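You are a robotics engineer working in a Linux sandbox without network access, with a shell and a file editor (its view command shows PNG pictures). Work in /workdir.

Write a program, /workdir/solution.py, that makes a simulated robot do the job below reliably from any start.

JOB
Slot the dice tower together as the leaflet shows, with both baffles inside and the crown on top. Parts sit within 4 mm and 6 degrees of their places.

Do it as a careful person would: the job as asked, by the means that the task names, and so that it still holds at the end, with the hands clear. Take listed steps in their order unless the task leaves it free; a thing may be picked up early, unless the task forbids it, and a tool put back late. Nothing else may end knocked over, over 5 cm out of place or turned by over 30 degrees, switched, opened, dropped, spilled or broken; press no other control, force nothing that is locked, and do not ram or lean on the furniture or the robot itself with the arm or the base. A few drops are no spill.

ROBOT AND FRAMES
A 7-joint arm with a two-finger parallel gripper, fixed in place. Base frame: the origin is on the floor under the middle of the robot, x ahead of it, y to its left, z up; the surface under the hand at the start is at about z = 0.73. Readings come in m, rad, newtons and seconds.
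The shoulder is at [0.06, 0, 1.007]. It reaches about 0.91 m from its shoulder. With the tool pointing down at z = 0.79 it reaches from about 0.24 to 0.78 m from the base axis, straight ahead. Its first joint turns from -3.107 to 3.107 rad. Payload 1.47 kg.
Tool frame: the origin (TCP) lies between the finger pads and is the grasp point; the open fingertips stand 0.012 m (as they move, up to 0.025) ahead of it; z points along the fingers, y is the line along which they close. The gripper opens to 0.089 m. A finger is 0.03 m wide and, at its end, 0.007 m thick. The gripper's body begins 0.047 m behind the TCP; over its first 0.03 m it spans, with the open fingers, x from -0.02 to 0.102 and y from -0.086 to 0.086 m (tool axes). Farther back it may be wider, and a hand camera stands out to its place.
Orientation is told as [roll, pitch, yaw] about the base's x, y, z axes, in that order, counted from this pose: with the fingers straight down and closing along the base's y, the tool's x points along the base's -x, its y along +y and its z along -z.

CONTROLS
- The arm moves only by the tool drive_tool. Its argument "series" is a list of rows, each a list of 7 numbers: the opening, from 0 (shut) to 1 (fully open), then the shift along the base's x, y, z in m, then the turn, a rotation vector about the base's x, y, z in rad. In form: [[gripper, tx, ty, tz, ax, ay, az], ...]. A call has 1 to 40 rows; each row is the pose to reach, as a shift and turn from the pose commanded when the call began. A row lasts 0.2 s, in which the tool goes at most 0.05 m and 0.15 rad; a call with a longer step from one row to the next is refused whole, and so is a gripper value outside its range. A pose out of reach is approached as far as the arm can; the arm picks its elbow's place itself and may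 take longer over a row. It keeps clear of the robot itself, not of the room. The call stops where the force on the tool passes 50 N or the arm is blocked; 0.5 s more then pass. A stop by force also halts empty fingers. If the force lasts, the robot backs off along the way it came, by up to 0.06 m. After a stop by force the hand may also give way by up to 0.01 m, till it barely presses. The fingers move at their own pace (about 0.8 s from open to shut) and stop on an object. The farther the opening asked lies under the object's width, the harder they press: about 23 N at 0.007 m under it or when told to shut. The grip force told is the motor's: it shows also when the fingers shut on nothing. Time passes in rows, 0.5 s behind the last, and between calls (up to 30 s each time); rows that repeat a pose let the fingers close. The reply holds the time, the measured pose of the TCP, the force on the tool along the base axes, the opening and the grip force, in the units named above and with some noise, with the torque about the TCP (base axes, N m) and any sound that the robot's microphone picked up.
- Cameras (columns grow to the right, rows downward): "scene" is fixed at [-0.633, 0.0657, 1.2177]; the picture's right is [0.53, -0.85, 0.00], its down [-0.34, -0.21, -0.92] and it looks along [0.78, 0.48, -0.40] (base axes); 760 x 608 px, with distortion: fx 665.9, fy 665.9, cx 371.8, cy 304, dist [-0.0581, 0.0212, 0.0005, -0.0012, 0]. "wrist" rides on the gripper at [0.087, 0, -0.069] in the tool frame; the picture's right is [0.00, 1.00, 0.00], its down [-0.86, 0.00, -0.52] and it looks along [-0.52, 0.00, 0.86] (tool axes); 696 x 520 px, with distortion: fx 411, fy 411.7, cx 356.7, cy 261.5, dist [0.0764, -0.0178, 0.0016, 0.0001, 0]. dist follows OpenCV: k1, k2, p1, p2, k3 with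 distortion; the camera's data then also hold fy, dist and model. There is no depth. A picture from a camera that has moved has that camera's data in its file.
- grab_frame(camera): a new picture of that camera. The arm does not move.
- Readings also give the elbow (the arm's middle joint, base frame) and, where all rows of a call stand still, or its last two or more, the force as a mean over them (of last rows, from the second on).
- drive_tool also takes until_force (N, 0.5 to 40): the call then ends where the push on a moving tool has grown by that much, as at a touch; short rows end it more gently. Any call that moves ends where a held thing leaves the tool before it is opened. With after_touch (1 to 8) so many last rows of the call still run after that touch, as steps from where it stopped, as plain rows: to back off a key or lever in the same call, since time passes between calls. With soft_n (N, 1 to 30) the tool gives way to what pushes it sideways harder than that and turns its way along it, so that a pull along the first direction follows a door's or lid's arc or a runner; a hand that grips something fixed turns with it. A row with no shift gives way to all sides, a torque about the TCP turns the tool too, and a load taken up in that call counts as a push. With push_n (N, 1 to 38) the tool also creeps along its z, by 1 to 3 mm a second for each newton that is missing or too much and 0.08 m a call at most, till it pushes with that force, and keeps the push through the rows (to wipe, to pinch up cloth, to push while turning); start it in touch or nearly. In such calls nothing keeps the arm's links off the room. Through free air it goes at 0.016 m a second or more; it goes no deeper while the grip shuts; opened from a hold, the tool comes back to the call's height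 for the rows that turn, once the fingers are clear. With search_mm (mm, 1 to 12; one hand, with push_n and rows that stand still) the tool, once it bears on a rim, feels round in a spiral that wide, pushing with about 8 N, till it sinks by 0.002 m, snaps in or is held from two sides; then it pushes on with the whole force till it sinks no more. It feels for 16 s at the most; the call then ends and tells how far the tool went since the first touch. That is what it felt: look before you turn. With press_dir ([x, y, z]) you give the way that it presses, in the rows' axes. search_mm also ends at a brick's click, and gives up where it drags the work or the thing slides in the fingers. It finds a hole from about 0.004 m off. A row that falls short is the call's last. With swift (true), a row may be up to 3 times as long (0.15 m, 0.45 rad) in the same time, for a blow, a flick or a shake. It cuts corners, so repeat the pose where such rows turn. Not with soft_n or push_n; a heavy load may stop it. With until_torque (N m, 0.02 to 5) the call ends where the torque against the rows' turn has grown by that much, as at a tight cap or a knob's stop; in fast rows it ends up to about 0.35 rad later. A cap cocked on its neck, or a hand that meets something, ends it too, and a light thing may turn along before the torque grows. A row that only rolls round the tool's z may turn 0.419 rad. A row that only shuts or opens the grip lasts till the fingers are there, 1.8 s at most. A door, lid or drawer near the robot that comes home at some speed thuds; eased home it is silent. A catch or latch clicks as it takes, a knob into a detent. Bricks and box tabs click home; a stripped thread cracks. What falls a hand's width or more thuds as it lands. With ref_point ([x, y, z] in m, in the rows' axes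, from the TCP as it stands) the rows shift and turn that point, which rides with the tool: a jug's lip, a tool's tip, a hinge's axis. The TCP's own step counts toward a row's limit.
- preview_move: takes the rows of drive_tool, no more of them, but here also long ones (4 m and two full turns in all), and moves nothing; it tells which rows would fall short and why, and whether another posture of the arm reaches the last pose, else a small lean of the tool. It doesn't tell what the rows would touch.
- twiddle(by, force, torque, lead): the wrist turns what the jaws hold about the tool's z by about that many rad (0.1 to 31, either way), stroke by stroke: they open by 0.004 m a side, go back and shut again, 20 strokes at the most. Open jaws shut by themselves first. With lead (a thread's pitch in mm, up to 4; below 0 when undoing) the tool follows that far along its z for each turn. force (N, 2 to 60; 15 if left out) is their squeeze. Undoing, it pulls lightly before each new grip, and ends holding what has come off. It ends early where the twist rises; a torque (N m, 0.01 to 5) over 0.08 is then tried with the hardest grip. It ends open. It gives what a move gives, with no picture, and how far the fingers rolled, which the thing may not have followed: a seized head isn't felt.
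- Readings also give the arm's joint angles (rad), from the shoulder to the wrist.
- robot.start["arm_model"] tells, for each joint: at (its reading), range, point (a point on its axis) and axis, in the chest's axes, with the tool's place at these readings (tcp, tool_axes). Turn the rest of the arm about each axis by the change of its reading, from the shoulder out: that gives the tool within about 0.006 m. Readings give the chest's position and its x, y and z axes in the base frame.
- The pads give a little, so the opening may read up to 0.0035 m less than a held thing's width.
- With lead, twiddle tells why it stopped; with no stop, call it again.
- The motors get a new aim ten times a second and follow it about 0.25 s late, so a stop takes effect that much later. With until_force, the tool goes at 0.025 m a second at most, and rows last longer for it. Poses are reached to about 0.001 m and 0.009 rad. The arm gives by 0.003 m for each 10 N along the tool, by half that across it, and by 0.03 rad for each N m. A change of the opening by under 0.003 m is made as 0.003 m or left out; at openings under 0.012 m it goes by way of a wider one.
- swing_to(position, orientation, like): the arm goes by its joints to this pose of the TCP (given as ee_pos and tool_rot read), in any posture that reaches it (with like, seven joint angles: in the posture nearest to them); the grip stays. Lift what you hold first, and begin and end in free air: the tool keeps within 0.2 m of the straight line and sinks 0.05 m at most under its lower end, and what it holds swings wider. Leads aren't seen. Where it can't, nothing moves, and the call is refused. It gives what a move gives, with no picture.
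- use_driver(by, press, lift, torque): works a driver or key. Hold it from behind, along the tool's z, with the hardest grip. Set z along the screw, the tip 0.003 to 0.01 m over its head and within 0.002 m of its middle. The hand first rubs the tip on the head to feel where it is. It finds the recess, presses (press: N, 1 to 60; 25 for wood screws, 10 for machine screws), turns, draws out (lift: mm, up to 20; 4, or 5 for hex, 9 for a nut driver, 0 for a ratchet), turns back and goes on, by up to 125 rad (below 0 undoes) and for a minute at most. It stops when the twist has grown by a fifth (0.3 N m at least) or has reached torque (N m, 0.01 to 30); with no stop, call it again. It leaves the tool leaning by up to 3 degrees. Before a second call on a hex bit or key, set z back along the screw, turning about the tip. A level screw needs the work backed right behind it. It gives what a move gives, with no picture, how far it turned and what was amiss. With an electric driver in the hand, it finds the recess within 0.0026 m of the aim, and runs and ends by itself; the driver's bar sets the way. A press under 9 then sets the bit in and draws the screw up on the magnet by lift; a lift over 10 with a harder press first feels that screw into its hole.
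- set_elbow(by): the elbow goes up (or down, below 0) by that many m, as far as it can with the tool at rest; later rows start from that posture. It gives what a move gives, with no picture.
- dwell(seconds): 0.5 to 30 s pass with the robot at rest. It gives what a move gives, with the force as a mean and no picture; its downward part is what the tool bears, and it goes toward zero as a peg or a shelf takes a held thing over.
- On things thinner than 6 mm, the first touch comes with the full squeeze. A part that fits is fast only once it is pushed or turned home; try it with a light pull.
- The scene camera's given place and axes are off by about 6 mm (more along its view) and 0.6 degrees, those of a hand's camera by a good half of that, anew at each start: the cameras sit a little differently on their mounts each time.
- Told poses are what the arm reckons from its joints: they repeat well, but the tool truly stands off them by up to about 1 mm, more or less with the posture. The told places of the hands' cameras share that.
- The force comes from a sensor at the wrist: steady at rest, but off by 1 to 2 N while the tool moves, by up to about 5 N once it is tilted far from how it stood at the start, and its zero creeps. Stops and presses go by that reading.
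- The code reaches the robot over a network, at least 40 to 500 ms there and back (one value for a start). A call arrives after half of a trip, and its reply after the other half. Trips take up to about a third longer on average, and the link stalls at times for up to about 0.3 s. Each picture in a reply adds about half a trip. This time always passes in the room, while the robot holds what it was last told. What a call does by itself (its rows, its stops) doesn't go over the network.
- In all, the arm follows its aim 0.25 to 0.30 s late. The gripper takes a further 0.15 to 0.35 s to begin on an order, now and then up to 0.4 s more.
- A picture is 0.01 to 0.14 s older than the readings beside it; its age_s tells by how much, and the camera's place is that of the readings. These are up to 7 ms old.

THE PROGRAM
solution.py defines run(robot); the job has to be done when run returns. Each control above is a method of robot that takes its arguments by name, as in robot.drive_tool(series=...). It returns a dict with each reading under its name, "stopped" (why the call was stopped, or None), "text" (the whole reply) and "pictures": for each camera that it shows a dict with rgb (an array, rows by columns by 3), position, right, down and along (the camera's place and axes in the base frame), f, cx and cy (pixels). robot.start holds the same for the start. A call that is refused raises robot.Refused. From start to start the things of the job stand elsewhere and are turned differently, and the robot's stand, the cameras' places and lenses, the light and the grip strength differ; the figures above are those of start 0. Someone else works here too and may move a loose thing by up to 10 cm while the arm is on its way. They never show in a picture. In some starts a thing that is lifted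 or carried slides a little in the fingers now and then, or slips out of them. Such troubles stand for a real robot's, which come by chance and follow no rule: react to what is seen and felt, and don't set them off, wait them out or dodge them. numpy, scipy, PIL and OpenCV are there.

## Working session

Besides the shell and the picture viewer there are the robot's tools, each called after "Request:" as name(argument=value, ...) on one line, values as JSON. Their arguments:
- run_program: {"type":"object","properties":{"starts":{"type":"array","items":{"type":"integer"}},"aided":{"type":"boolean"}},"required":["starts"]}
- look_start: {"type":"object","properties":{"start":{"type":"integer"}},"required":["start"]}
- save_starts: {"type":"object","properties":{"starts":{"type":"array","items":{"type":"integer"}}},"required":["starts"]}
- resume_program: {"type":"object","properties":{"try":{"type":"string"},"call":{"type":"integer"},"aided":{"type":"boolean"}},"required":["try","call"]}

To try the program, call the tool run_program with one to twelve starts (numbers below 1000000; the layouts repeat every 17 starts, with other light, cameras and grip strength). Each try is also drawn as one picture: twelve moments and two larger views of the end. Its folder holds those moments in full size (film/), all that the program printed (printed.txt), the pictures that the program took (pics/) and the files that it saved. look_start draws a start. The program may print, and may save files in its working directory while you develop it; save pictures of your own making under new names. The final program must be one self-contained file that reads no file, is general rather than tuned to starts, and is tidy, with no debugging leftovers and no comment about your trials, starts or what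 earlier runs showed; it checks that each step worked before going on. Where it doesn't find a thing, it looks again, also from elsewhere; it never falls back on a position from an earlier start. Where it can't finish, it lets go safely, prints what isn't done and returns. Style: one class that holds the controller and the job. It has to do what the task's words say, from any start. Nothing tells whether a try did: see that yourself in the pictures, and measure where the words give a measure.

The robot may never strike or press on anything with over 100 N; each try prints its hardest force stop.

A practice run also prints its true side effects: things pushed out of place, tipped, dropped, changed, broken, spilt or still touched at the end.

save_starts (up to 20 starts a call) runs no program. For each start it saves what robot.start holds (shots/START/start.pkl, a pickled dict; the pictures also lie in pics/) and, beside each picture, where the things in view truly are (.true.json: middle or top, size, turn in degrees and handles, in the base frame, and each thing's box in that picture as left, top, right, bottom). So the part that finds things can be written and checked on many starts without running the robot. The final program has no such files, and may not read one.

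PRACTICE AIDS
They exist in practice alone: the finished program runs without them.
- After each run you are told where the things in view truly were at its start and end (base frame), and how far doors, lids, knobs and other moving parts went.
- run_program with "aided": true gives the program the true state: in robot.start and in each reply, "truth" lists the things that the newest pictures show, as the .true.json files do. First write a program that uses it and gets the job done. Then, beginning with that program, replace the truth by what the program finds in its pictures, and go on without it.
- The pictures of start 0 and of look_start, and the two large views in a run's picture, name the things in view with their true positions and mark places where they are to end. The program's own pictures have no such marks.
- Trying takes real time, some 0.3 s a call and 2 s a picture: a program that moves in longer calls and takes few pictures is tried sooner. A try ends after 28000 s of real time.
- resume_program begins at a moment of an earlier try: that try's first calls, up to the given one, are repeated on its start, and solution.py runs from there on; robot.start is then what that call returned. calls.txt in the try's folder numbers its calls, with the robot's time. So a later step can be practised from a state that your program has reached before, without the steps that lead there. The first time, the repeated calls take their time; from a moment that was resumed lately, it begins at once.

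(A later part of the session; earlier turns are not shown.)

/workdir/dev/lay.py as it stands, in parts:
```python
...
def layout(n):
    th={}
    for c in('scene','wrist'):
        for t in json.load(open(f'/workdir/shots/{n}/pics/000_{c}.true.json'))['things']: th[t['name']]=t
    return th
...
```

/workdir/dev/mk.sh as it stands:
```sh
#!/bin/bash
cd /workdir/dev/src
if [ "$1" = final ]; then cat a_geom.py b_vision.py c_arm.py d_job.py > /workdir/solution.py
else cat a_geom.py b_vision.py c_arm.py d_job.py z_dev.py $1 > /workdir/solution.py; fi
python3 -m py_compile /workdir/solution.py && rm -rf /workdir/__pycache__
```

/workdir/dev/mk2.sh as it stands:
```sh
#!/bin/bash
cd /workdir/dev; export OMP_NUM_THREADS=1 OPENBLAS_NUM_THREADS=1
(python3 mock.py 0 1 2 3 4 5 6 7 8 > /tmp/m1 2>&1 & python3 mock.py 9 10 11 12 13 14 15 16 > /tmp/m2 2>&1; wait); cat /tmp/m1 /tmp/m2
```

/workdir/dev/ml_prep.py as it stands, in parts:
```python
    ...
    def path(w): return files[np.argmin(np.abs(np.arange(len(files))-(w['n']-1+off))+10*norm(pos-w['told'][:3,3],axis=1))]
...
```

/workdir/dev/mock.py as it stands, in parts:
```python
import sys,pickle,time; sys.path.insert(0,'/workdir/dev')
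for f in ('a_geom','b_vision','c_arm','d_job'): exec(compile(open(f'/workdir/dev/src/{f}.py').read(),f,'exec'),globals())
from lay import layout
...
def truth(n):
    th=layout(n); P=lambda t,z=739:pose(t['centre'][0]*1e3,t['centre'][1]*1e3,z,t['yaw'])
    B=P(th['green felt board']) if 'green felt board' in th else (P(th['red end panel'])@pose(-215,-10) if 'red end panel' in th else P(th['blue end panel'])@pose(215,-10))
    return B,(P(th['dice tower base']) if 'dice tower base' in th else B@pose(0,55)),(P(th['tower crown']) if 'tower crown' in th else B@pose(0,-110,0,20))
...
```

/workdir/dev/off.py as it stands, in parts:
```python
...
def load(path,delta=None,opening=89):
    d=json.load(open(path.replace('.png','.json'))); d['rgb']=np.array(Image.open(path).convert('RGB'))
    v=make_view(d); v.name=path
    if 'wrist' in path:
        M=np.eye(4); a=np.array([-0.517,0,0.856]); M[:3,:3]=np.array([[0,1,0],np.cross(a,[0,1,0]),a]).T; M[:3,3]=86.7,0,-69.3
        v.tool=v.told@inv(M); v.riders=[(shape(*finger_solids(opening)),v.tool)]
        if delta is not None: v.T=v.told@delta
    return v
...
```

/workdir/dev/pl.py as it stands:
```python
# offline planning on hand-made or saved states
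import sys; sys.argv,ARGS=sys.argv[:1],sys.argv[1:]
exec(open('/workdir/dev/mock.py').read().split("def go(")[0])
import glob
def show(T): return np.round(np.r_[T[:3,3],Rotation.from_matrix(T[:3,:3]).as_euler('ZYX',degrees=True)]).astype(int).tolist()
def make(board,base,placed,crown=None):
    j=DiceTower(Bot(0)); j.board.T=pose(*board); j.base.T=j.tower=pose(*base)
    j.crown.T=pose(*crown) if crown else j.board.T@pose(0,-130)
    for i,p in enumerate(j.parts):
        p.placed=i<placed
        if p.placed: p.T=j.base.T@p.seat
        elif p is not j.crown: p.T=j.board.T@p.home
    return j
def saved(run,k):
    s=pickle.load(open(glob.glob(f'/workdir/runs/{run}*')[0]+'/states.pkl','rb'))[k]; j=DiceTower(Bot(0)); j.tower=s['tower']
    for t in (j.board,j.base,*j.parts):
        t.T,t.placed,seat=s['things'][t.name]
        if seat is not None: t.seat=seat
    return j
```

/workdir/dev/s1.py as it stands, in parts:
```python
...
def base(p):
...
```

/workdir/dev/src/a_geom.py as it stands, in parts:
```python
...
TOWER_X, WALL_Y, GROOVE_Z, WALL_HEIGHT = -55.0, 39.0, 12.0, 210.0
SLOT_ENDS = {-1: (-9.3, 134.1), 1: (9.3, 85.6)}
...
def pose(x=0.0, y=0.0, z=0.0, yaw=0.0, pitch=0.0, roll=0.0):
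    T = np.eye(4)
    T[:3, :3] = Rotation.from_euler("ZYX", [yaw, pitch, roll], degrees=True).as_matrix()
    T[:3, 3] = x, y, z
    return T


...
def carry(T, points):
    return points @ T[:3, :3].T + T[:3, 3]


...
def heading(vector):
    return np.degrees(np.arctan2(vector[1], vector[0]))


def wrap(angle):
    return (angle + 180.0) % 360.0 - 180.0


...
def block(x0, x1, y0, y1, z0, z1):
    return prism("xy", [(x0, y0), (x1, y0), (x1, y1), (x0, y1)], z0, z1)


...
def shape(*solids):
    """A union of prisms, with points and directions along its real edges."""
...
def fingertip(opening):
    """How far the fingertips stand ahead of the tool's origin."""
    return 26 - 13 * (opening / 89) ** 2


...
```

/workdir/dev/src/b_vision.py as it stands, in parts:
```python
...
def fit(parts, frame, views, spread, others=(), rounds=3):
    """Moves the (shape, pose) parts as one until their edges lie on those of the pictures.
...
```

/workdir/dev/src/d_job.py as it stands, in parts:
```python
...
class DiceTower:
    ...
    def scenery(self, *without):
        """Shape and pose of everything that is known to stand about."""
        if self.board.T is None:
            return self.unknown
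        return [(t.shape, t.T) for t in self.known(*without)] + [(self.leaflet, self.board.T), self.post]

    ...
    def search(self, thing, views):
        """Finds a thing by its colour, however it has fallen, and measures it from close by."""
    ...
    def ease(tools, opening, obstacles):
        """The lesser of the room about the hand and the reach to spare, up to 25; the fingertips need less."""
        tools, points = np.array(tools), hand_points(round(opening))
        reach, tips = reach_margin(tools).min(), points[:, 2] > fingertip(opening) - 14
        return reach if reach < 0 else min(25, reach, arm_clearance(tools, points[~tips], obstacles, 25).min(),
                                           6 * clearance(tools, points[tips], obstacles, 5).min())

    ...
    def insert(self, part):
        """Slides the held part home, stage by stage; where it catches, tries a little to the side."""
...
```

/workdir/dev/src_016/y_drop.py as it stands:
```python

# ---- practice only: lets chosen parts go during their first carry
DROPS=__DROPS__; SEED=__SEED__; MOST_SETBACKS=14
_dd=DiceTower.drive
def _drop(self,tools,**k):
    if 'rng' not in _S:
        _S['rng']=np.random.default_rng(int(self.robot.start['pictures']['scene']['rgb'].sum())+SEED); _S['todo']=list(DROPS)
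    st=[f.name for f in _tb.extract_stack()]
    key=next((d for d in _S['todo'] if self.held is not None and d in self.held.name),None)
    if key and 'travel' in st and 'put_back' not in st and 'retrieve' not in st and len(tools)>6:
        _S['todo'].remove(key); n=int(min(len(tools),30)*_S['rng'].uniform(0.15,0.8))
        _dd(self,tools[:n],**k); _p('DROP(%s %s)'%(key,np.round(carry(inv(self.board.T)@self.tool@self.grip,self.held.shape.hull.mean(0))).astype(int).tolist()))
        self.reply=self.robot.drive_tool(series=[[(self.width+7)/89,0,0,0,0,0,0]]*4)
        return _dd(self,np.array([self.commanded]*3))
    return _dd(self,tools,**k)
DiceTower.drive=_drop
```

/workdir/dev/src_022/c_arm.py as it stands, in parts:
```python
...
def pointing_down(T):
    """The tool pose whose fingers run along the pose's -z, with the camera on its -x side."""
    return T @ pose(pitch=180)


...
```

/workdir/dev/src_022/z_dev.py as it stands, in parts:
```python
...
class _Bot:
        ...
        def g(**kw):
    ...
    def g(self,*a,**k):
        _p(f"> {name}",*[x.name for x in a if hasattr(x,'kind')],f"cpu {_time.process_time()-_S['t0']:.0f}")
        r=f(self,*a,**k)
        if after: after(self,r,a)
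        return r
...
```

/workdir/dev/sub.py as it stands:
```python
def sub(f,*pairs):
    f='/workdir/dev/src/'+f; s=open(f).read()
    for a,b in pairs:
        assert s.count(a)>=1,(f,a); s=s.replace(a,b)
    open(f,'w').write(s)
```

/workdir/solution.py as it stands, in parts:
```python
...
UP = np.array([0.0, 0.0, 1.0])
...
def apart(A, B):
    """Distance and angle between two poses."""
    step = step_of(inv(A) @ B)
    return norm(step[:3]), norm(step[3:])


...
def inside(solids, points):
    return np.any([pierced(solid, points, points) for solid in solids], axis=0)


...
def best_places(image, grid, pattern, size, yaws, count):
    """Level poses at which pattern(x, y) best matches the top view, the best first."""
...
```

```bash
cd /workdir/dev; cat src/y_drop.py; cat mkd.sh; grep -l "side wall slipped" ../runs/*/log.txt | while read f; do echo $f $(grep "guess .* side wall" $f | tail -2 | sed 's/.*->//' | tr '\n' ' ') $(grep "  board \[" $f | tail -1); done; cat x1.py x2.py | head -60
```

```text
# ---- practice only: lets chosen parts go during their first carry
DROPS=__DROPS__; SEED=__SEED__; MOST_SETBACKS=20
_dd=DiceTower.drive
def _drop(self,tools,**k):
    if 'rng' not in _S:
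        _S['rng']=np.random.default_rng(int(self.robot.start['pictures']['scene']['rgb'].sum())+SEED); _S['todo']=list(DROPS)
    st=[f.name for f in _tb.extract_stack()]
    key=next((d for d in _S['todo'] if self.held is not None and d in self.held.name),None)
    if key and 'travel' in st and 'put_back' not in st and 'retrieve' not in st and len(tools)>6:
        _S['todo'].remove(key); n=int(min(len(tools),30)*_S['rng'].uniform(0.15,0.8))
        _dd(self,tools[:n],**k); _p('DROP(%s %s)'%(key,np.round(carry(inv(self.board.T)@self.tool@self.grip,self.held.shape.hull.mean(0))).astype(int).tolist()))
        self.reply=self.robot.drive_tool(series=[[(self.width+9)/89,0,0,0,0,0,0]]*4)
        _dd(self,np.array([self.commanded]*3)); return _dd(self,tools[n:],**k)
    return _dd(self,tools,**k)
DiceTower.drive=_drop
#!/bin/bash
# mkd.sh "['upper',..]" SEED
cd /workdir/dev; sed "s/__DROPS__/$1/; s/__SEED__/$2/" src/y_drop.py > /tmp/drop.py; ./mk.sh /tmp/drop.py
../runs/017_start25/log.txt [-44.0, 661.4, 741.6, 90.0, 0.4, -90.2] [-156.4, 573.9, 949.5, 0.1, 0.2, 0.2] board [56.4, 494.2, 738.8, -0.0, 0.0, -0.0]
../runs/017_start29/log.txt [322.5, 806.9, 735.8, -57.7, -4.2, -92.6] [-182.6, 661.4, 948.3, -2.7, 0.0, 0.1] board [31.0, 571.4, 738.0, -2.6, -0.0, 0.0]
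../runs/019_start27/log.txt [442.1, 663.8, 742.3, 15.7, 0.6, -89.9] None board [393.1, 448.9, 739.0, -45.1, -0.0, 0.0]
../runs/019_start33/log.txt [154.5, 764.5, 853.7, 1.9, 0.1, -58.0] [154.5, 763.7, 853.9, 1.8, 0.2, -58.2] board [15.5, 475.9, 739.5, 0.1, 0.0, -0.0]
../runs/022_start42/log.txt [161.5, 670.4, 743.3, 112.1, 15.4, 100.9] [162.2, 669.5, 743.8, 111.7, 15.5, 100.7] board [59.2, 494.8, 737.5, 0.0, -0.0, 0.0]
def _main(self):
    self.survey()
    self.set_opening(18)
    lb,rb=self.plates[2],self.plates[3]
    def go(T,label):
        _p('>>',label,'az',round(heading(T[:3,3]-246.8*T[:3,2]-SHOULDER)),'margin',round(float(reach_margin(T))))
        try: self.travel(T)
        except Setback: pass
    grasp=pointing_down(pose(0,0,3,0))
    self.swing_elbow(0.7)
    go(lb.T@grasp@pose(z=-40),'left baffle')
    self.robot.grab_frame(camera='scene')
    for yaw in (0,180):
        T=self.board.T@pose(0,-20,60,yaw)
        for b in (lb,rb):
            g=max([T@b.seat@pose(z=80)@gr for c,gr in self.grips(b)],key=reach_margin)
            go(g,f'insert {b.name} yaw {yaw}')
    go(rb.T@grasp@pose(z=-40),'right baffle')
    go(lb.T@grasp@pose(z=-40),'left baffle again')
    self.swing_elbow(0.0)
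    self.reply=self.robot.set_elbow(by=-0.02)
    self.reply=self.robot.set_elbow(by=-0.02)
    self.swing_elbow(0.4)
    self.reply=self.robot.set_elbow(by=-0.05)
    go(lb.T@grasp@pose(z=-40),'left baffle again')
DiceTower.main=_main
def _main(self):
    self.opening=0
    self.glide(self.tool@pose(z=-60),30)
    R=self.robot.r; cmd=self.tool[:3,3].copy(); T0=self.tool; out=[]
    def go(d,rows=1,still=0,**k):
        nonlocal cmd
        ser=[[0,*(np.array(d)*(i+1)/rows/1e3),0,0,0] for i in range(rows)]; ser+=[ser[-1]]*still
        self.reply=R.drive_tool(series=ser,**k); cmd=cmd+d
        e=np.r_[self.tool[:3,3]-cmd,Rotation.from_matrix(self.tool[:3,:3]@T0[:3,:3].T).as_rotvec(degrees=True)]
        _p(d,rows,still,k,e.round(2).tolist())
    for d,n in (([0,0,0],4),([0,0,-.2],6),([0,0,-.5],6),([0,0,-1],6),([0,0,2],6),([0.3,0,0],5),([0,-.3,0],5),([0,0,5],4)):
        for _ in range(n): go(d)
    for _ in range(5): go([0,0,-2],4,4)
    for _ in range(5): go([0,0,-2],2,0,until_force=8)
    for _ in range(3): go([0,0,0],5)
    for _ in range(3):
        self.reply=R.dwell(seconds=1.0); _p('dwell',(self.tool[:3,3]-cmd).round(2))
    _p(self.reply['text'])
DiceTower.main=_main
_init=DiceTower.__init__
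def _i(self,robot):
    robot.start=dict(robot.start); robot.start['pictures']=robot.r.grab_frame(camera='wrist')['pictures']; _init(self,robot)
DiceTower.__init__=_i
```

```bash
cd /workdir/dev; for r in 017_start25 019_start27; do echo == $r; grep -n "SETBACK\|DROP" ../runs/$r/log.txt | head -5; n=$(grep -n "SETBACK the .* side wall slipped" ../runs/$r/log.txt | head -1 | cut -d: -f1); sed -n "$((n-2)),$((n+8))p" ../runs/$r/log.txt | cut -c1-150; done
cat > r3.py <<'E'
exec(open('/workdir/dev/pl.py').read())
def hooks(lean_set=(45,-45)):
    G=[]
    for side,face,turn,lean in itertools.product((1,-1),(90,-90),(0,180),lean_set):
        at=pose(-1.6*side,0,SLOT_ENDS[side][1]+24.4-WALL_HEIGHT,roll=face)@pose(yaw=90)
        G.append(((side,face,turn,lean),pointing_down(at@pose(z=-2,yaw=turn,pitch=lean)@pose(-15*np.sign(lean),0,fingertip(89)))))
    return G
for run,k in (('017_start25',1),('019_start27',1),('017_start29',1),('019_start33',1),('022_start42',1)):
    try: j=saved(run,k)
    except Exception as e: print(run,e); continue
    p=min(j.walls,key=lambda w:9 if w.T is None else abs(w.T[2,2])); B=inv(j.board.T); print(run,show(B@p.T),'base',show(B@j.base.T))
    here=j.scenery(p); E=[(round(j.ease([p.T@g@pose(z=-b) for b in (0,25,60)],89,here),1),c) for c,g in hooks()]
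    print('   ',sorted(E,reverse=True)[:6])
E
python3 r3.py
```

```text
== 017_start25
88:DROP(first [141, 106, 183])
91:!! SETBACK the first side wall slipped out of the fingers
  #58 t177 4  [202.0 601.0 1000.8] F[-0.2 0.4 0.0] w12.9 J[1.2 0.5 0.2 1.2 -0.1 1.4 -1.1] sw20  
  #59 t178 3  [201.9 601.1 1000.8] F[-0.3 0.4 0.2] w0.0 J[1.2 0.5 0.2 1.2 -0.1 1.4 -1.1] sw20  
!! SETBACK the first side wall slipped out of the fingers
> regroup cpu 49
> put_back cpu 49
  #60 t180 3  [201.9 601.0 1000.8] F[-0.3 0.5 0.1] w9.9 J[1.2 0.5 0.2 1.2 -0.1 1.4 -1.1] sw20  
  #61 t183 12  [202.2 600.9 1051.0] F[-0.5 0.1 0.3] w9.9 J[1.2 0.6 0.3 1.0 -0.1 1.6 -1.1] sw17  
  #62 t185 6  [99.9 559.4 1096.5] F[-0.4 0.4 0.1] w9.9 J[1.3 0.3 0.3 1.3 -0.1 1.6 -1.0] sw18  
  #63 t186 swing_to  [99.6 559.6 1096.2] F[0.0 0.2 -0.1] w9.9 J[1.5 0.3 0.1 1.3 -0.0 1.6 -1.0] sw3  
> survey cpu 49
  #64 t189 3  [100.0 559.4 1096.3] F[-0.3 0.2 0.2] w88.9 J[1.5 0.3 0.1 1.3 -0.0 1.6 -1.0] sw3  
== 019_start27
86:DROP(first [-75, 12, 178])
89:!! SETBACK the first side wall slipped out of the fingers
152:!! SETBACK the first side wall isn't where it was
275:!! SETBACK the second side wall has tipped or turned
350:!! SETBACK the second side wall has tipped or turned
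  #55 t153 4  [348.7 510.7 1007.9] F[0.0 -0.1 0.1] w14.8 J[0.8 0.4 0.2 1.4 0.2 1.3 -1.6] sw11  
  #56 t155 3  [348.7 510.7 1008.0] F[0.0 -0.1 0.2] w0.0 J[0.8 0.4 0.2 1.4 0.2 1.3 -1.6] sw11  
!! SETBACK the first side wall slipped out of the fingers
> regroup cpu 38
> put_back cpu 38
  #57 t156 3  [348.7 510.7 1008.0] F[0.0 -0.1 0.0] w10.1 J[0.8 0.4 0.2 1.4 0.2 1.3 -1.6] sw11  
  #58 t159 12  [359.6 503.7 1057.0] F[0.2 -0.3 0.0] w10.1 J[0.8 0.4 0.2 1.3 0.2 1.5 -1.6] sw11  
  #59 t162 11  [100.2 559.4 1097.1] F[0.2 -0.1 0.2] w10.1 J[1.2 0.3 0.4 1.3 -0.1 1.6 -1.0] sw20  
  #60 t163 swing_to  [99.8 558.9 1096.8] F[0.1 -0.3 0.0] w10.1 J[1.5 0.3 0.1 1.3 -0.0 1.6 -1.0] sw3  
> survey cpu 38
  #61 t166 3  [100.2 559.3 1097.0] F[0.1 0.0 0.1] w88.7 J[1.5 0.3 0.1 1.3 -0.0 1.6 -1.0] sw3  
017_start25 list index out of range
019_start27 [217, 80, 211, 0, 0, 0] base [19, -35, 1, 14, 0, 0]
    [(25, (-1, 90, 180, -45)), (np.float64(16.7), (-1, 90, 0, 45)), (np.float64(-1.3), (1, 90, 180, -45)), (np.float64(-1.3), (1, 90, 0, 45)), (np.float64(-109.8), (-1, 90, 180, 45)), (np.float64(-109.8), (-1, 90, 0, -45))]
017_start29 list index out of range
019_start33 [139, 288, 115, 2, 0, -58] base [15, 70, 0, 166, 0, 0]
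    [(np.float64(-3.0), (1, 90, 180, 45)), (np.float64(-8.4), (1, 90, 0, -45)), (np.float64(-32.4), (1, 90, 180, -45)), (np.float64(-32.4), (1, 90, 0, 45)), (np.float64(-77.8), (-1, 90, 180, -45)), (np.float64(-77.8), (-1, 90, 0, 45))]
022_start42 [107, 175, 5, 112, 15, 101] base [15, 39, 0, 166, 0, 0]
    [(np.float64(-8.3), (1, -90, 180, -45)), (np.float64(-8.3), (1, -90, 0, 45)), (np.float32(-39.9), (-1, -90, 180, -45)), (np.float32(-39.9), (-1, -90, 0, 45)), (np.float64(-106.0), (1, -90, 180, 45)), (np.float64(-106.0), (1, -90, 0, -45))]
```

```bash
cd /workdir/dev; cat lay.py; cat > r4.py <<'E'
exec(open('/workdir/dev/pl.py').read())
for n in range(17):
    th=layout(n); B,_,_=truth(n); l=th.get('dice tower leaflet')
    if l: print(n,np.round(carry(inv(B),np.array(l['centre'])*1e3)),np.round(np.array(l['size'])*1e3),round(wrap(l['yaw']-show(B)[3])),l.get('tilt'), [ (k,np.round(carry(inv(B),np.array(v['centre'])*1e3)).astype(int).tolist()) for k,v in th.items() if 'leaflet' in k and k!='dice tower leaflet'])
E
python3 r4.py
```

```text
import json,numpy as np
def layout(n):
    th={}
    for c in('scene','wrist'):
        for t in json.load(open(f'/workdir/shots/{n}/pics/000_{c}.true.json'))['things']: th[t['name']]=t
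    return th
if __name__=='__main__':
    for n in range(17):
        th=layout(n); print(n,[(k[:12],[round(c*1e3) for c in t['centre']],t['yaw'],t['tilt']) for k,t in th.items() if k.split()[-1] in('board','base','crown','panel')])
11 [ 13. 330. 124.] [420. 193. 265.] -1 0 []
```

```bash
cd /workdir/dev; cat > r4.py <<'E'
exec(open('/workdir/dev/pl.py').read())
import json
for n in range(17):
    B,_,_=truth(n); seen={}
    for f in glob.glob(f'/workdir/shots/*/pics/000_*.true.json'):
        if int(f.split('/')[3])%17==n:
            for t in json.load(open(f))['things']:
                if 'leaflet' in t['name']: seen[t['name']]=t
    for k,l in seen.items(): print(n,k,np.round(carry(inv(B),np.array(l['centre'])*1e3)),np.round(np.array(l['size'])*1e3),round(wrap(l['yaw']-show(B)[3])))
E
python3 r4.py; grep -il "leaflet" ../runs/022*/* ../runs/014*/* 2>/dev/null | head; ls ../runs/022_start42/pics | tail -3
```

```text
11 dice tower leaflet [ 13. 330. 124.] [420. 193. 265.] -1
../runs/022_start37/fits.pkl
../runs/022_start37/solution.py
../runs/022_start38/fits.pkl
../runs/022_start38/solution.py
../runs/022_start39/fits.pkl
../runs/022_start39/solution.py
../runs/022_start40/fits.pkl
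../runs/022_start40/solution.py
../runs/022_start41/fits.pkl
../runs/022_start41/solution.py
278_wrist.png
280_wrist.json
280_wrist.png
```

```bash
cd /workdir/dev; cat >> r3.py <<'E'
print()
for run,wall,board,base in (('017_25',[-44.0,661.4,741.6,90.0,0.4,-90.2],[56.4,494.2,738.8,0],[71,534,739,166]),('019_27',[442.1,663.8,742.3,15.7,0.6,-89.9],[393.1,448.9,739,-45.1],None),('017_29',[322.5,806.9,735.8,-57.7,-4.2,-92.6],[31,571.4,738,-2.6],[48,625,739,178])):
    if base is None: b=saved('019_start27',1).base.T; base=[*b[:3,3],heading(b[:3,0])]
    j=make(board,base,0); p=j.walls[0]; p.T=pose(*wall); B=inv(j.board.T); print(run,show(B@p.T@pose(z=-105)),'base',show(B@j.base.T))
    for lf in (j.leaflet,shape(*[block(-330,330,200+0.62*z,450,0,z+45) for z in range(0,260,45)])):
        j.leaflet=lf; here=j.scenery(p); E=[(round(float(j.ease([p.T@g@pose(z=-b) for b in (0,25,60)],89,here)),1),c) for c,g in hooks()]
        print('   ',sorted(E,reverse=True)[:4])
E
python3 r3.py | tail -10
```

```text
017_25 [5, 167, 3, 90, 0, -90] base [15, 40, 0, 166, 0, 0]
    [(-33.5, (1, 90, 180, -45)), (-33.5, (1, 90, 0, 45)), (-38.6, (1, 90, 180, 45)), (-38.6, (1, 90, 0, -45))]
    [(-126.0, (1, 90, 180, -45)), (-126.0, (1, 90, 0, 45)), (-126.3, (1, 90, 180, 45)), (-126.3, (1, 90, 0, -45))]
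019_27 [-26, 135, 3, 61, 1, -90] base [15, -35, -1, 14, 0, 0]
    [(-0.4, (1, 90, 180, 45)), (-5.1, (1, 90, 0, -45)), (-10.4, (-1, 90, 180, 45)), (-10.4, (-1, 90, 0, -45))]
    [(-0.4, (1, 90, 180, 45)), (-5.1, (1, 90, 0, -45)), (-48.6, (1, -90, 180, -45)), (-48.6, (1, -90, 0, 45))]
017_29 [194, 189, 3, -55, -4, -93] base [15, 54, 1, -179, 0, 0]
    [(-66.7, (1, -90, 180, -45)), (-66.7, (1, -90, 0, 45)), (-86.9, (-1, -90, 180, -45)), (-86.9, (-1, -90, 0, 45))]
    [(-66.7, (1, -90, 180, -45)), (-66.7, (1, -90, 0, 45)), (-86.9, (-1, -90, 180, -45)), (-86.9, (-1, -90, 0, 45))]
```

```bash
cd /workdir/dev; awk 'length>120{print FILENAME":"FNR": "$0}' src/[a-d]_*.py; python3 -m pyflakes --version 2>/dev/null; ./mk.sh final; python3 - <<'E'
import ast,re
s=open('/workdir/solution.py').read(); t=ast.parse(s)
names=[n.name for n in ast.walk(t) if isinstance(n,ast.FunctionDef)]+[x.id for n in t.body if isinstance(n,ast.Assign) for tt in n.targets for x in ast.walk(tt) if isinstance(x,ast.Name)]
print([n for n in names if len(re.findall(r'\b'+n+r'\b',s))<2]); print(len(s.splitlines()), '\n\n\n\n' in s)
E
```

```text
src/d_job.py:262:         within = [inside(form.solids, carry(inv(P), body)) for form, P in self.scenery(thing) if form is not self.leaflet]
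src/d_job.py:296:         guesses += [T @ pose(z=-level, yaw=turn) for score, T in best_places(image, grid, pattern, 150, range(0, turns, 4), 3)
src/d_job.py:399:         """Where a fallen part can be put for a better grip: a plate in a rack or on the tower, the crown on its side."""
src/d_job.py:402:             return [self.board.T @ pose(215 * rack, -30, 16 + (52 if side else 49), yaw, roll=roll) @ pose(yaw=side) @ middle
src/d_job.py:409:         ahead, yaws = (pose(22), (60, 75, 90, 105, 120)) if part.kind == "baffle" else (pose(y=-18), (-40, -20, 0, 20, 40))
src/d_job.py:435:         ways = [T[:3, 2], UP] + [side * T[:3, axis] + rise * UP for rise in (1, 0.2) for axis in (2, 0) for side in (1, -1)]
src/d_job.py:755:         twin = min((p for p in self.parts if p.shape is part.shape and not p.placed), key=lambda p: apart(p.T, entry)[0])
['__init__']
1550 True
```

```bash
cd /workdir/dev; python3 - <<'E'
import sys; sys.path.insert(0,'.')
from sub import sub
sub('d_job.py',
('''        within = [inside(form.solids, carry(inv(P), body)) for form, P in self.scenery(thing) if form is not self.leaflet]
''','''        within = [inside(form.solids, carry(inv(P), body))
                  for form, P in self.scenery(thing) if form is not self.leaflet]
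'''),
('''        guesses += [T @ pose(z=-level, yaw=turn) for score, T in best_places(image, grid, pattern, 150, range(0, turns, 4), 3)
                    for turn in ((0,) if thing is self.base else (0, 90)) if score > 0.25]
''','''        places = [T for score, T in best_places(image, grid, pattern, 150, range(0, turns, 4), 3) if score > 0.25]
        guesses += [T @ pose(z=-level, yaw=turn) for T in places for turn in ((0,) if thing is self.base else (0, 90))]
'''),
('''"""Where a fallen part can be put for a better grip: a plate in a rack or on the tower, the crown on its side."""''',
 '''"""Where a fallen part can be put for a new grip: a plate in a rack or on the tower, the crown on its side."""'''),
('''            return [self.board.T @ pose(215 * rack, -30, 16 + (52 if side else 49), yaw, roll=roll) @ pose(yaw=side) @ middle
                    for rack in (1, -1) for yaw in (0, 90, 180, 270) for roll in (90, -90) for side in (0, 90)]
''','''            return [self.board.T @ pose(215 * rack, -30, 16 + half, yaw, roll=roll) @ pose(yaw=side) @ middle
                    for rack in (1, -1) for yaw in (0, 90, 180, 270) for roll in (90, -90)
                    for side, half in ((0, 49), (90, 52))]
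'''),
('''        ahead, yaws = (pose(22), (60, 75, 90, 105, 120)) if part.kind == "baffle" else (pose(y=-18), (-40, -20, 0, 20, 40))
''','''        ahead, yaws = (pose(22), range(60, 121, 15)) if part.kind == "baffle" else (pose(y=-18), range(-40, 41, 20))
'''),
('''        ways = [T[:3, 2], UP] + [side * T[:3, axis] + rise * UP for rise in (1, 0.2) for axis in (2, 0) for side in (1, -1)]
''','''        ways = [T[:3, 2], UP] + [side * T[:3, axis] + rise * UP
                                 for rise in (1, 0.2) for axis in (2, 0) for side in (1, -1)]
'''),
('''        twin = min((p for p in self.parts if p.shape is part.shape and not p.placed), key=lambda p: apart(p.T, entry)[0])
''','''        alike = [other for other in self.parts if other.shape is part.shape and not other.placed]
        twin = min(alike, key=lambda other: apart(other.T, entry)[0])
'''))
import re
for f in ('a_geom','b_vision','c_arm','d_job'):
    p=f'src/{f}.py'; s=open(p).read().strip('\n')+'\n'
    open(p,'w').write(s if f=='a_geom' else '\n\n'+s)
E
./mk.sh final; python3 -c "
s=open('/workdir/solution.py').read(); print('\n\n\n\n' in s, max(map(len,s.splitlines())))"; ./mk2.sh | cut -c1-210
```

```text
False 120
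0 ok base [-42, 54, 89] -> [15, 40, 166] crown [81, -183, -122]  leans 0/52/50 0/-24/30 0/-16/30 0/3/30 0/3/30 0/-24/30 0/-24/30 0/35/45 rows 2521 calls 192 pics 58 reach 12 cpu 35
1 ok base [0, 55, 0] -> [0, -5, 166] crown [-63, -170, -117]  leans 0/52/50 24/-19/30 24/-11/30 0/3/30 0/3/30 0/-24/30 0/-24/30 0/35/45 rows 2460 calls 186 pics 58 reach 14 cpu 47
2 ok base [0, 55, 0] -> [15, 25, 180] crown [65, -175, 24]  leans 0/52/50 24/-19/30 32/-10/30 0/3/30 0/3/30 8/-22/30 0/-24/30 0/35/45 rows 2402 calls 186 pics 58 reach 11 cpu 32
3 ok base [0, 55, 0] -> [0, 55, 166] crown [-15, -140, 9]  leans 0/52/50 0/-24/30 0/-8/30 0/3/30 0/3/30 0/-24/30 0/-24/30 0/35/45 rows 2434 calls 190 pics 58 reach 43 cpu 44
4 ok base [-34, 112, -180] -> [0, 70, 166] crown [84, -113, 102]  leans 0/52/50 0/-24/30 0/-8/30 0/3/30 0/3/30 0/-24/30 0/-24/30 0/35/45 rows 2279 calls 181 pics 58 reach 15 cpu 41
5 ok base [0, 53, 0] -> [-15, 25, 180] crown [-38, -102, 86]  leans 0/52/50 16/-21/30 16/-13/30 0/3/30 0/3/30 8/-22/30 0/-24/30 0/35/45 rows 2423 calls 186 pics 58 reach 7 cpu 41
6 ok base [-19, 84, 166] -> [0, 55, 166] crown [74, -182, 134]  leans 0/52/50 0/-24/30 0/-8/30 0/3/30 0/3/30 0/-24/30 0/-24/30 0/35/45 rows 2285 calls 185 pics 58 reach 17 cpu 42
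7 ok base [0, 55, 0] -> [0, 40, 166] crown [45, -87, -42]  leans 0/35/45 0/52/50 8/-22/30 0/-16/30 0/3/30 0/3/30 0/-24/30 0/-24/30 0/35/45 rows 2534 calls 200 pics 61 reach 9 cpu 45
8 ok base [25, 30, 107] -> [15, 25, 166] crown [5, -172, 19]  leans 0/52/50 0/-24/30 0/-8/30 0/3/30 0/3/30 0/-24/30 0/-24/30 0/35/45 rows 2377 calls 189 pics 58 reach 27 cpu 35
9 ok base [0, 55, 0] -> [0, 55, 166] crown [77, -120, 165]  leans 0/52/50 0/-24/30 0/-8/30 0/3/30 0/3/30 0/-24/30 0/-24/30 0/35/45 rows 2383 calls 185 pics 58 reach 36 cpu 44
10 ok base [0, 55, 0] -> [15, -35, 14] crown [40, -186, -100]  leans 0/52/50 16/-13/30 0/-24/30 0/3/30 0/3/30 0/-24/30 0/-24/30 0/35/45 rows 2208 calls 176 pics 58 reach 17 cpu 47
11 ok base [0, 55, 0] -> [0, 55, 166] crown [-8, -160, 102]  leans 0/52/50 0/-24/30 0/-8/30 0/3/30 0/3/30 0/-24/30 0/-24/30 0/35/45 rows 2395 calls 186 pics 58 reach 41 cpu 46
12 ok base [0, 55, 0] -> [15, 55, 180] crown [-22, -135, 141]  leans 0/52/50 0/-24/30 16/-13/30 0/3/30 0/3/30 8/-22/30 8/-22/30 0/35/45 rows 2449 calls 187 pics 58 reach 9 cpu 61
13 ok base [0, 55, 0] -> [15, 25, 180] crown [3, -139, 26]  leans 0/52/50 24/-19/30 32/-10/30 0/3/30 0/3/30 8/-22/30 0/-24/30 0/35/45 rows 2459 calls 187 pics 58 reach 11 cpu 39
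14 ok base [-10, 81, 13] -> [0, 70, 180] crown [51, -83, -175]  leans 0/52/50 0/-24/30 0/-8/30 0/3/30 0/3/30 0/-24/30 0/-24/30 0/35/45 rows 2388 calls 187 pics 58 reach 32 cpu 48
15 ok base [-7, 46, -167] -> [15, 55, 166] crown [60, -128, 50]  leans 0/52/50 0/-24/30 0/-8/30 0/3/30 0/3/30 0/-24/30 0/-24/30 0/35/45 rows 2448 calls 191 pics 58 reach 33 cpu 41
16 ok base [0, 55, 0] -> [15, 70, 166] crown [-46, -81, -96]  leans 0/52/50 0/-24/30 0/-8/30 0/3/30 0/3/30 0/-24/30 0/-24/30 0/35/45 rows 2495 calls 194 pics 58 reach 20 cpu 58
```

```bash
cd /workdir/dev; for r in 38 40 41; do f=../runs/022_start$r/log.txt; n=$(grep -n "load fit.*change \[[-0-9. ]*, [-0-9. ]*, -\(2[5-9]\|3[0-9]\)" $f | head -1 | cut -d: -f1); echo "== $r"; sed -n "$((n-7)),$((n+16))p" $f | sed 's/stopped in row.*/STOP/' | cut -c1-170; done
```

```text
== 38
  #135 t389 3  [337.6 418.6 782.9] F[2.5 0.2 0.0] w5.9 J[1.2 0.4 -0.3 2.1 0.2 0.6 2.4] sw-28  
  #136 t392 10  [336.9 418.7 813.5] F[-0.2 0.3 -0.4] w5.9 J[1.2 0.3 -0.3 2.1 0.1 0.7 2.4] sw-24  
     load fit202.. 77 76 39 23 27 24 21 25 49 change [-0.1, 0.9, 0.9, 0.8, 0.4, 0.1] centre [335.0, 419.0, 791.0]
  #139 t400 30  [256.6 462.9 891.5] F[0.0 -0.2 0.1] w5.9 J[0.9 0.3 0.1 1.9 0.5 1.2 0.8] sw2  
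  #140 t407 30  [261.4 549.5 951.5] F[-0.1 -0.1 0.3] w5.9 J[0.7 0.8 0.3 1.2 0.6 1.6 -0.5] sw35  
> insert upper baffle cpu 82
> align upper baffle cpu 82
     load fit211.. 43 49 47 45 51 50 54 50 64 change [-0.3, 0.1, -31.7, 0.6, 1.4, -0.6] centre [218.0, 558.0, 919.0]
    fit220 align second s+second s v[49] share 0.70 n 689 step [-0.58 1.59 0.5 0.01 -0.07 -0.03]
  #143 t411 12  [282.3 546.8 964.1] F[-0.1 -0.1 0.3] w5.9 J[0.7 0.9 0.3 1.0 0.6 1.8 -0.5] sw34  
  #144 t416 21 7 [263.5 550.7 951.0] F[-0.4 -0.3 0.4] w5.9 J[0.7 0.8 0.3 1.1 0.6 1.7 -0.5] sw36  
     arrived [0.48, -0.4, -0.56, 0.13, -0.02, -0.28]
  #145 t418 2 7 [263.4 550.4 949.9] F[-0.3 -0.1 0.0] w5.9 J[0.7 0.8 0.3 1.1 0.6 1.7 -0.5] sw36  
     arrived [0.18, 0.48, 0.1, -0.2, 0.03, 0.58]
> align upper baffle cpu 83
     load fit221.. 51 58 45 47 42 35 40 39 64 change [-0.2, 0.0, -1.0, 0.3, 0.5, -0.2] centre [219.0, 558.0, 917.0]
    fit230 align second s+second s v[51] share 0.81 n 724 step [-0.06 0.08 0.09 -0.01 -0.06 0.1]
  #148 t420 3  [264.3 550.0 951.0] F[0.3 -0.2 0.3] w5.9 J[0.7 0.8 0.3 1.1 0.6 1.7 -0.5] sw36  
  #149 t426 27 7 [239.7 554.8 933.6] F[-0.1 -0.2 -0.1] w5.9 J[0.7 0.8 0.4 1.2 0.6 1.6 -0.5] sw38  
     arrived [0.09, -0.24, 0.26, 0.07, 0.1, -0.02]
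  #150 t429 9 7 [221.0 558.2 919.5] F[0.3 0.0 0.0] w5.9 J[0.7 0.8 0.4 1.3 0.6 1.6 -0.6] sw39  
     arrived [0.11, 0.43, -0.1, 0.07, 0.1, -0.02]
> let_go cpu 83
  #151 t431 3  [220.9 558.1 919.7] F[-0.1 -0.2 0.3] w16.0 J[0.7 0.8 0.4 1.3 0.6 1.6 -0.6] sw40  
== 40
    fit77 approach second s v[19] share 0.65 n 210 step [-0.15 -0.13 -0.09 -0.18 -0.01 0.32]
  #47 t145 3  [286.1 618.9 983.1] F[0.0 -0.2 0.0] w16.0 J[0.9 0.8 0.5 1.0 -0.4 1.5 -1.8] sw39  
  #48 t149 13 5 [286.9 619.4 924.3] F[0.0 -0.1 0.0] w16.0 J[0.9 0.8 0.5 1.1 -0.4 1.3 -1.8] sw48  
     arrived [-0.54, 0.27, 0.91, -0.21, 0.05, -0.03]
  #49 t151 3  [286.7 619.0 924.6] F[0.1 -0.3 -0.1] w5.9 J[0.9 0.8 0.5 1.1 -0.4 1.3 -1.8] sw47  
  #50 t153 10  [287.4 619.1 955.7] F[0.5 -0.1 1.2] w5.9 J[0.9 0.8 0.5 1.0 -0.4 1.4 -1.8] sw43  
     arrived [-0.73, 0.23, -1.1, -0.11, -0.0, 0.11]
     load fit78.. 38 38 39 36 45 44 46 44 43 change [-0.5, -0.1, -33.2, 0.0, 1.3, 0.3] centre [285.0, 620.0, 842.0]
> set_down cpu 40
  #53 t157 3 8 [286.5 618.8 956.0] F[0.6 0.1 -2.7] w5.9 J[0.9 0.8 0.5 1.0 -0.4 1.4 -1.8] sw44 STOP
  #54 t158 dwell  [286.7 618.4 955.9] F[0.1 0.4 -0.5] w5.9 J[0.9 0.8 0.5 1.0 -0.4 1.4 -1.8] sw43  
     NOT ARRIVED [0.06, -0.79, 7.54, 0.15, 0.58, -0.1]
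  #55 t160 3 8 [286.6 618.7 958.1] F[-0.7 0.3 -0.5] w5.9 J[0.9 0.8 0.5 1.0 -0.4 1.4 -1.8] sw42  
     arrived [-0.03, -0.48, -0.16, 0.21, 0.46, -0.1]
> let_go cpu 40
  #56 t162 3  [287.0 618.6 958.1] F[0.1 -0.2 0.0] w16.0 J[0.9 0.8 0.5 1.0 -0.4 1.4 -1.8] sw42  
  #57 t164 8 5 [286.3 617.9 924.6] F[0.1 -0.1 0.3] w16.0 J[0.9 0.8 0.5 1.1 -0.4 1.3 -1.8] sw48  
     arrived [-0.17, -0.62, 0.28, -0.24, -0.19, 0.29]
  #58 t166 3  [286.3 618.0 924.7] F[0.1 0.0 0.2] w5.9 J[0.9 0.8 0.5 1.1 -0.4 1.3 -1.8] sw48  
  #59 t169 10  [285.9 617.8 955.0] F[0.2 -0.1 -0.9] w5.9 J[0.9 0.8 0.5 1.1 -0.4 1.4 -1.8] sw44  
     load fit87.. 78 76 55 55 47 47 43 40 56 change [-0.0, -0.1, -0.2, 0.3, -0.1, -0.1] centre [286.0, 619.0, 874.0]
  #62 t178 26  [146.9 633.3 1028.2] F[0.3 0.1 -0.8] w5.9 J[1.2 0.7 0.3 1.0 -0.2 1.5 -0.1] sw23  
  #63 t184 26  [134.1 618.9 1006.6] F[-0.2 -0.2 -1.0] w5.9 J[1.4 0.5 0.1 1.2 -0.0 1.4 1.7] sw6  
> insert first side wall cpu 42
== 41
  #757 t2347 3  [292.1 569.0 851.8] F[-1.1 0.1 -0.9] w6.1 J[1.4 0.7 -0.4 1.3 0.2 1.2 2.7] sw-39  
  #758 t2350 10  [291.8 568.8 881.5] F[-0.8 0.2 -1.3] w6.1 J[1.4 0.7 -0.4 1.3 0.2 1.3 2.7] sw-37  
     load fit1175.. 73 74 57 43 42 44 37 43 76 change [0.2, 0.0, 0.6, 0.1, 0.6, -0.3] centre [292.0, 568.0, 837.0]
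  #761 t2357 27  [188.3 595.0 1008.3] F[-0.8 0.3 -1.1] w6.1 J[1.4 0.5 -0.0 1.3 0.0 1.4 1.2] sw-1  
  #762 t2363 27  [85.6 630.0 1093.2] F[-0.5 -0.1 -1.4] w6.1 J[1.4 0.5 0.2 1.1 -0.1 1.5 0.0] sw11  
> insert red end panel cpu 523
> align red end panel cpu 523
     load fit1184.. 32 32 32 36 49 53 55 55 48 change [0.0, -0.5, -28.7, -0.2, 1.1, -0.1] centre [85.0, 631.0, 1019.0]
    fit1193 align second s+second s+lower ba+lower ba+blue end v[244] share 0.62 n 804 step [-0.87 0.31 -0.29 -0.01 -0.05 0.1]
  #765 t2367 10  [87.4 630.5 1114.3] F[-0.9 0.4 -1.3] w6.1 J[1.4 0.6 0.2 0.9 -0.1 1.6 -0.0] sw9  
  #766 t2373 27 7 [86.6 630.7 1083.8] F[-0.8 0.3 -1.3] w6.1 J[1.4 0.5 0.2 1.1 -0.1 1.5 -0.0] sw12  
     arrived [0.04, -0.37, 0.09, 0.16, 0.05, -0.2]
  #767 t2376 12 7 [87.3 630.7 1051.7] F[-0.8 0.3 -1.3] w6.1 J[1.4 0.5 0.2 1.2 -0.1 1.4 0.0] sw13  
     arrived [-0.02, 0.23, 0.18, 0.1, 0.05, 0.31]
> align red end panel cpu 523
     load fit1194.. 46 47 52 50 45 38 38 42 48 change [-0.2, 0.1, -0.4, 0.1, 0.1, -0.1] centre [87.0, 631.0, 978.0]
    fit1203 align second s+second s+lower ba+lower ba+blue end v[246] share 0.66 n 750 step [0.53 0.12 0.06 -0.07 -0.1 0.02]
  #770 t2378 3  [89.1 629.8 1052.3] F[-0.8 0.3 -1.3] w6.1 J[1.4 0.5 0.2 1.2 -0.1 1.4 -0.0] sw13  
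  #771 t2384 26 7 [89.5 630.4 1022.7] F[-0.8 0.3 -1.3] w6.1 J[1.4 0.5 0.2 1.3 -0.1 1.3 -0.0] sw15  
     arrived [0.35, 0.2, -0.27, -0.14, 0.25, -0.14]
  #772 t2386 5 7 [89.7 630.2 1011.1] F[-0.6 0.3 -1.1] w6.1 J[1.4 0.5 0.2 1.3 -0.1 1.3 -0.0] sw14  
     arrived [0.08, 0.38, 0.31, -0.02, -0.38, -0.14]
> align red end panel cpu 524
     load fit1204.. 60 57 45 45 41 35 37 32 52 change [-0.1, -0.0, 0.3, -0.0, -0.6, 0.0] centre [90.0, 628.0, 936.0]
```

```bash
cd /workdir/dev; cat fv.py | head -40
```

```text
# view saved fits: fv.py RUN k [k...]   (k = fit index; append r to redo the fit with the present code)
import pickle,os
exec(open('/workdir/dev/off.py').read())
SH={'board':board_shape(),'base':base_shape(),'crown':crown_shape(),'blue end panel':panel_shape(187),'red end panel':panel_shape(135),'leaflet':shape(block(-330,330,220,450,0,130))}
for a in('left','right','first','second'): SH[a+' side wall']=wall_shape()
for a in('upper','lower'): SH[a+' baffle']=baffle_shape()
_c={}
def pic(run,w):
    files=[f for f in sorted(glob.glob(run+'/pics/*.png')) if '/000_' not in f]
    d=lambda f:norm(np.array(json.load(open(f.replace('.png','.json')))['position'])*1e3-w['told'][:3,3])
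    off=len(files)-_c[run].get('pics',len(files))
    i=w['n']-1+off
    return files[min(range(len(files)),key=lambda j:abs(j-i)+10*d(files[j]))]
def getfit(run,k):
    run=glob.glob(f'/workdir/runs/{run}*')[0]
    if run not in _c: _c[run]=pickle.load(open(run+'/fits.pkl','rb'))
    f=dict(_c[run]['fits'][k]); V=[]
    for w in f['views']:
        v=load(pic(run,w)); v.T=w['T']; v.tool=w['tool']; v.riders=w['riders']; V.append(v)
    f['views']=V
    for key in('parts','others'): f[key]=[(SH[n],T) for n,T in f[key] if n]
    return f
if __name__=='__main__':
    ims=[]
    for k in sys.argv[2:]:
        f=getfit(sys.argv[1],int(k.rstrip('r'))); M=f['motion']
        if k.endswith('r'):
            r=fit(f['parts'],f['frame'],f['views'],f['spread'],f['others'],**f['kw']); M=r.motion
            print(k,round(r.share,2),r.count,np.round(step_of(inv(f['frame'])@M@f['frame']),2))
        for v in f['views']: ims.append(overlay(v,[(s,M@T) for s,T in f['parts']],f['others'],sc=3,crop=True))
    n=len(ims); sheet(ims,'/workdir/pics/a.png',*((n,900,800) if n<=2 else (3,640,600) if n!=4 else (2,850,640)))
```

```bash
cd /workdir/dev; python3 fv.py 022_start38 211 219
```

```text
(no output)
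```

View /workdir/pics/a.png

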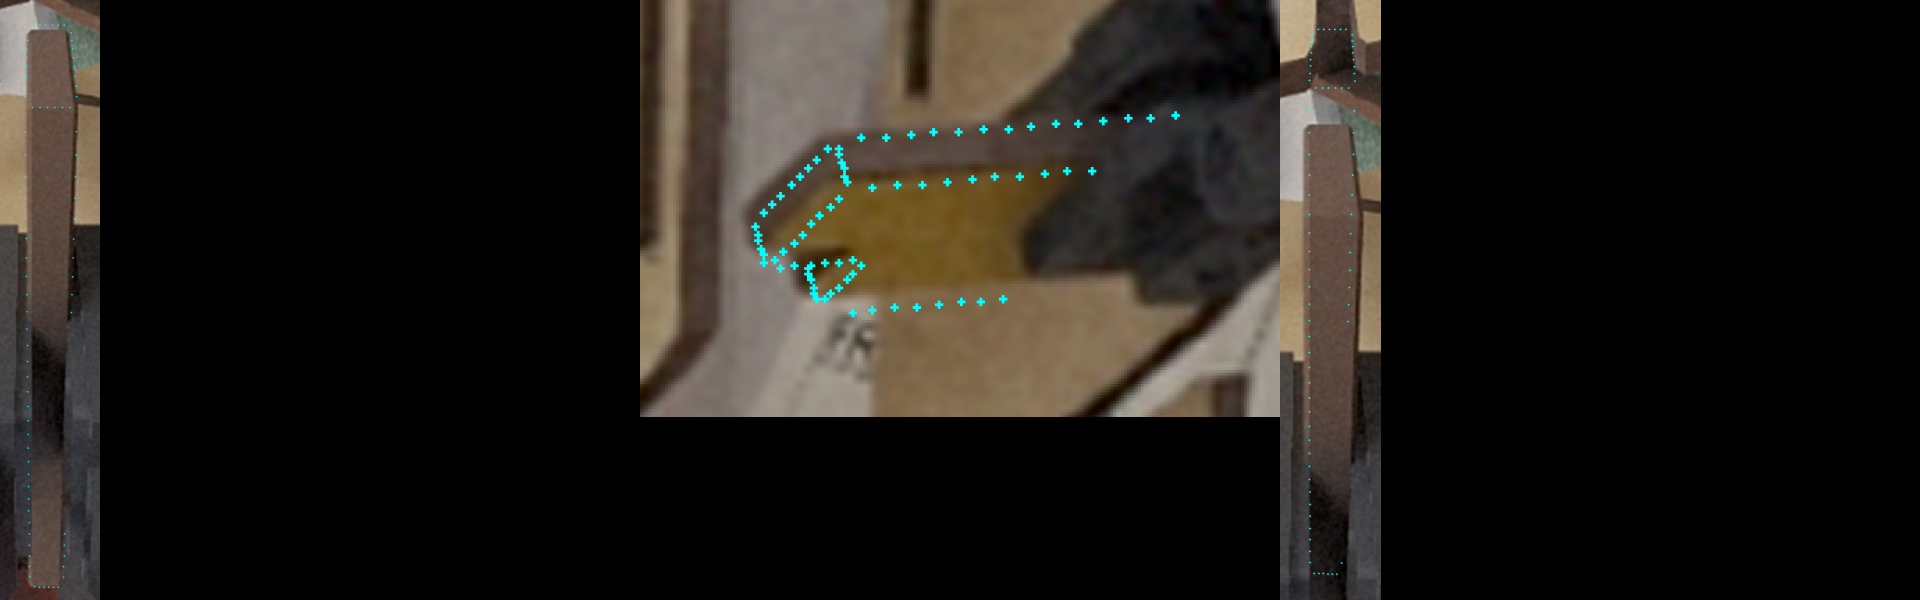

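```bash
cd /workdir/dev; cat > r5.py <<'E'
import glob,re,collections
takes=collections.Counter(); out=[]
for f in sorted(glob.glob('/workdir/runs/*/log.txt')):
    L=open(f).read().split('\n')
    if any(l.startswith('DROP') for l in L): continue
    cur=None
    for i,l in enumerate(L):
        m=re.match(r'> take (.*) cpu',l)
        if m:
            g=re.search(r'grasp \[([^\]]*)\]',L[i+1]); 
            if not g: cur=None; continue
            g=[float(x) for x in g.group(1).split(',')]; k=m.group(1).split()[-1]; cur=(k,round(g[2]/4)*4 if k in('wall','panel') else 0); takes[cur]+=1
        m=re.search(r'load fit.*change \[([^\]]*)\]',l)
        if m and cur:
            c=[float(x) for x in m.group(1).split(',')]
            if abs(c[2])>12: out.append((cur,'slide',c[2],f.split('/')[3]))
        if 'slipped out' in l and cur: out.append((cur,'DROP',0,f.split('/')[3]))
for k in sorted(takes): print(k,takes[k],[(o[1][0],round(o[2]),o[3][:3]+'/'+o[3][9:]) for o in out if o[0]==k])
E
python3 r5.py
```

```text
('baffle', 0) 62 [('s', -16, '014/27'), ('s', -15, '014/36'), ('D', 0, '014/36'), ('s', -13, '015/28'), ('s', -19, '015/32'), ('s', -32, '022/38'), ('s', -15, '022/40'), ('D', 0, '022/41')]
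('base', 0) 37 [('D', 0, '022/38'), ('D', 0, '022/47')]
('crown', 0) 30 [('D', 0, '014/36')]
('panel', -24) 56 [('s', -30, '015/28'), ('s', -29, '022/41')]
('wall', -24) 30 [('s', -14, '015/32'), ('s', -33, '022/40')]
('wall', -20) 6 []
('wall', -16) 16 [('D', 0, '022/42')]
('wall', -12) 8 []
('wall', -8) 5 []
```

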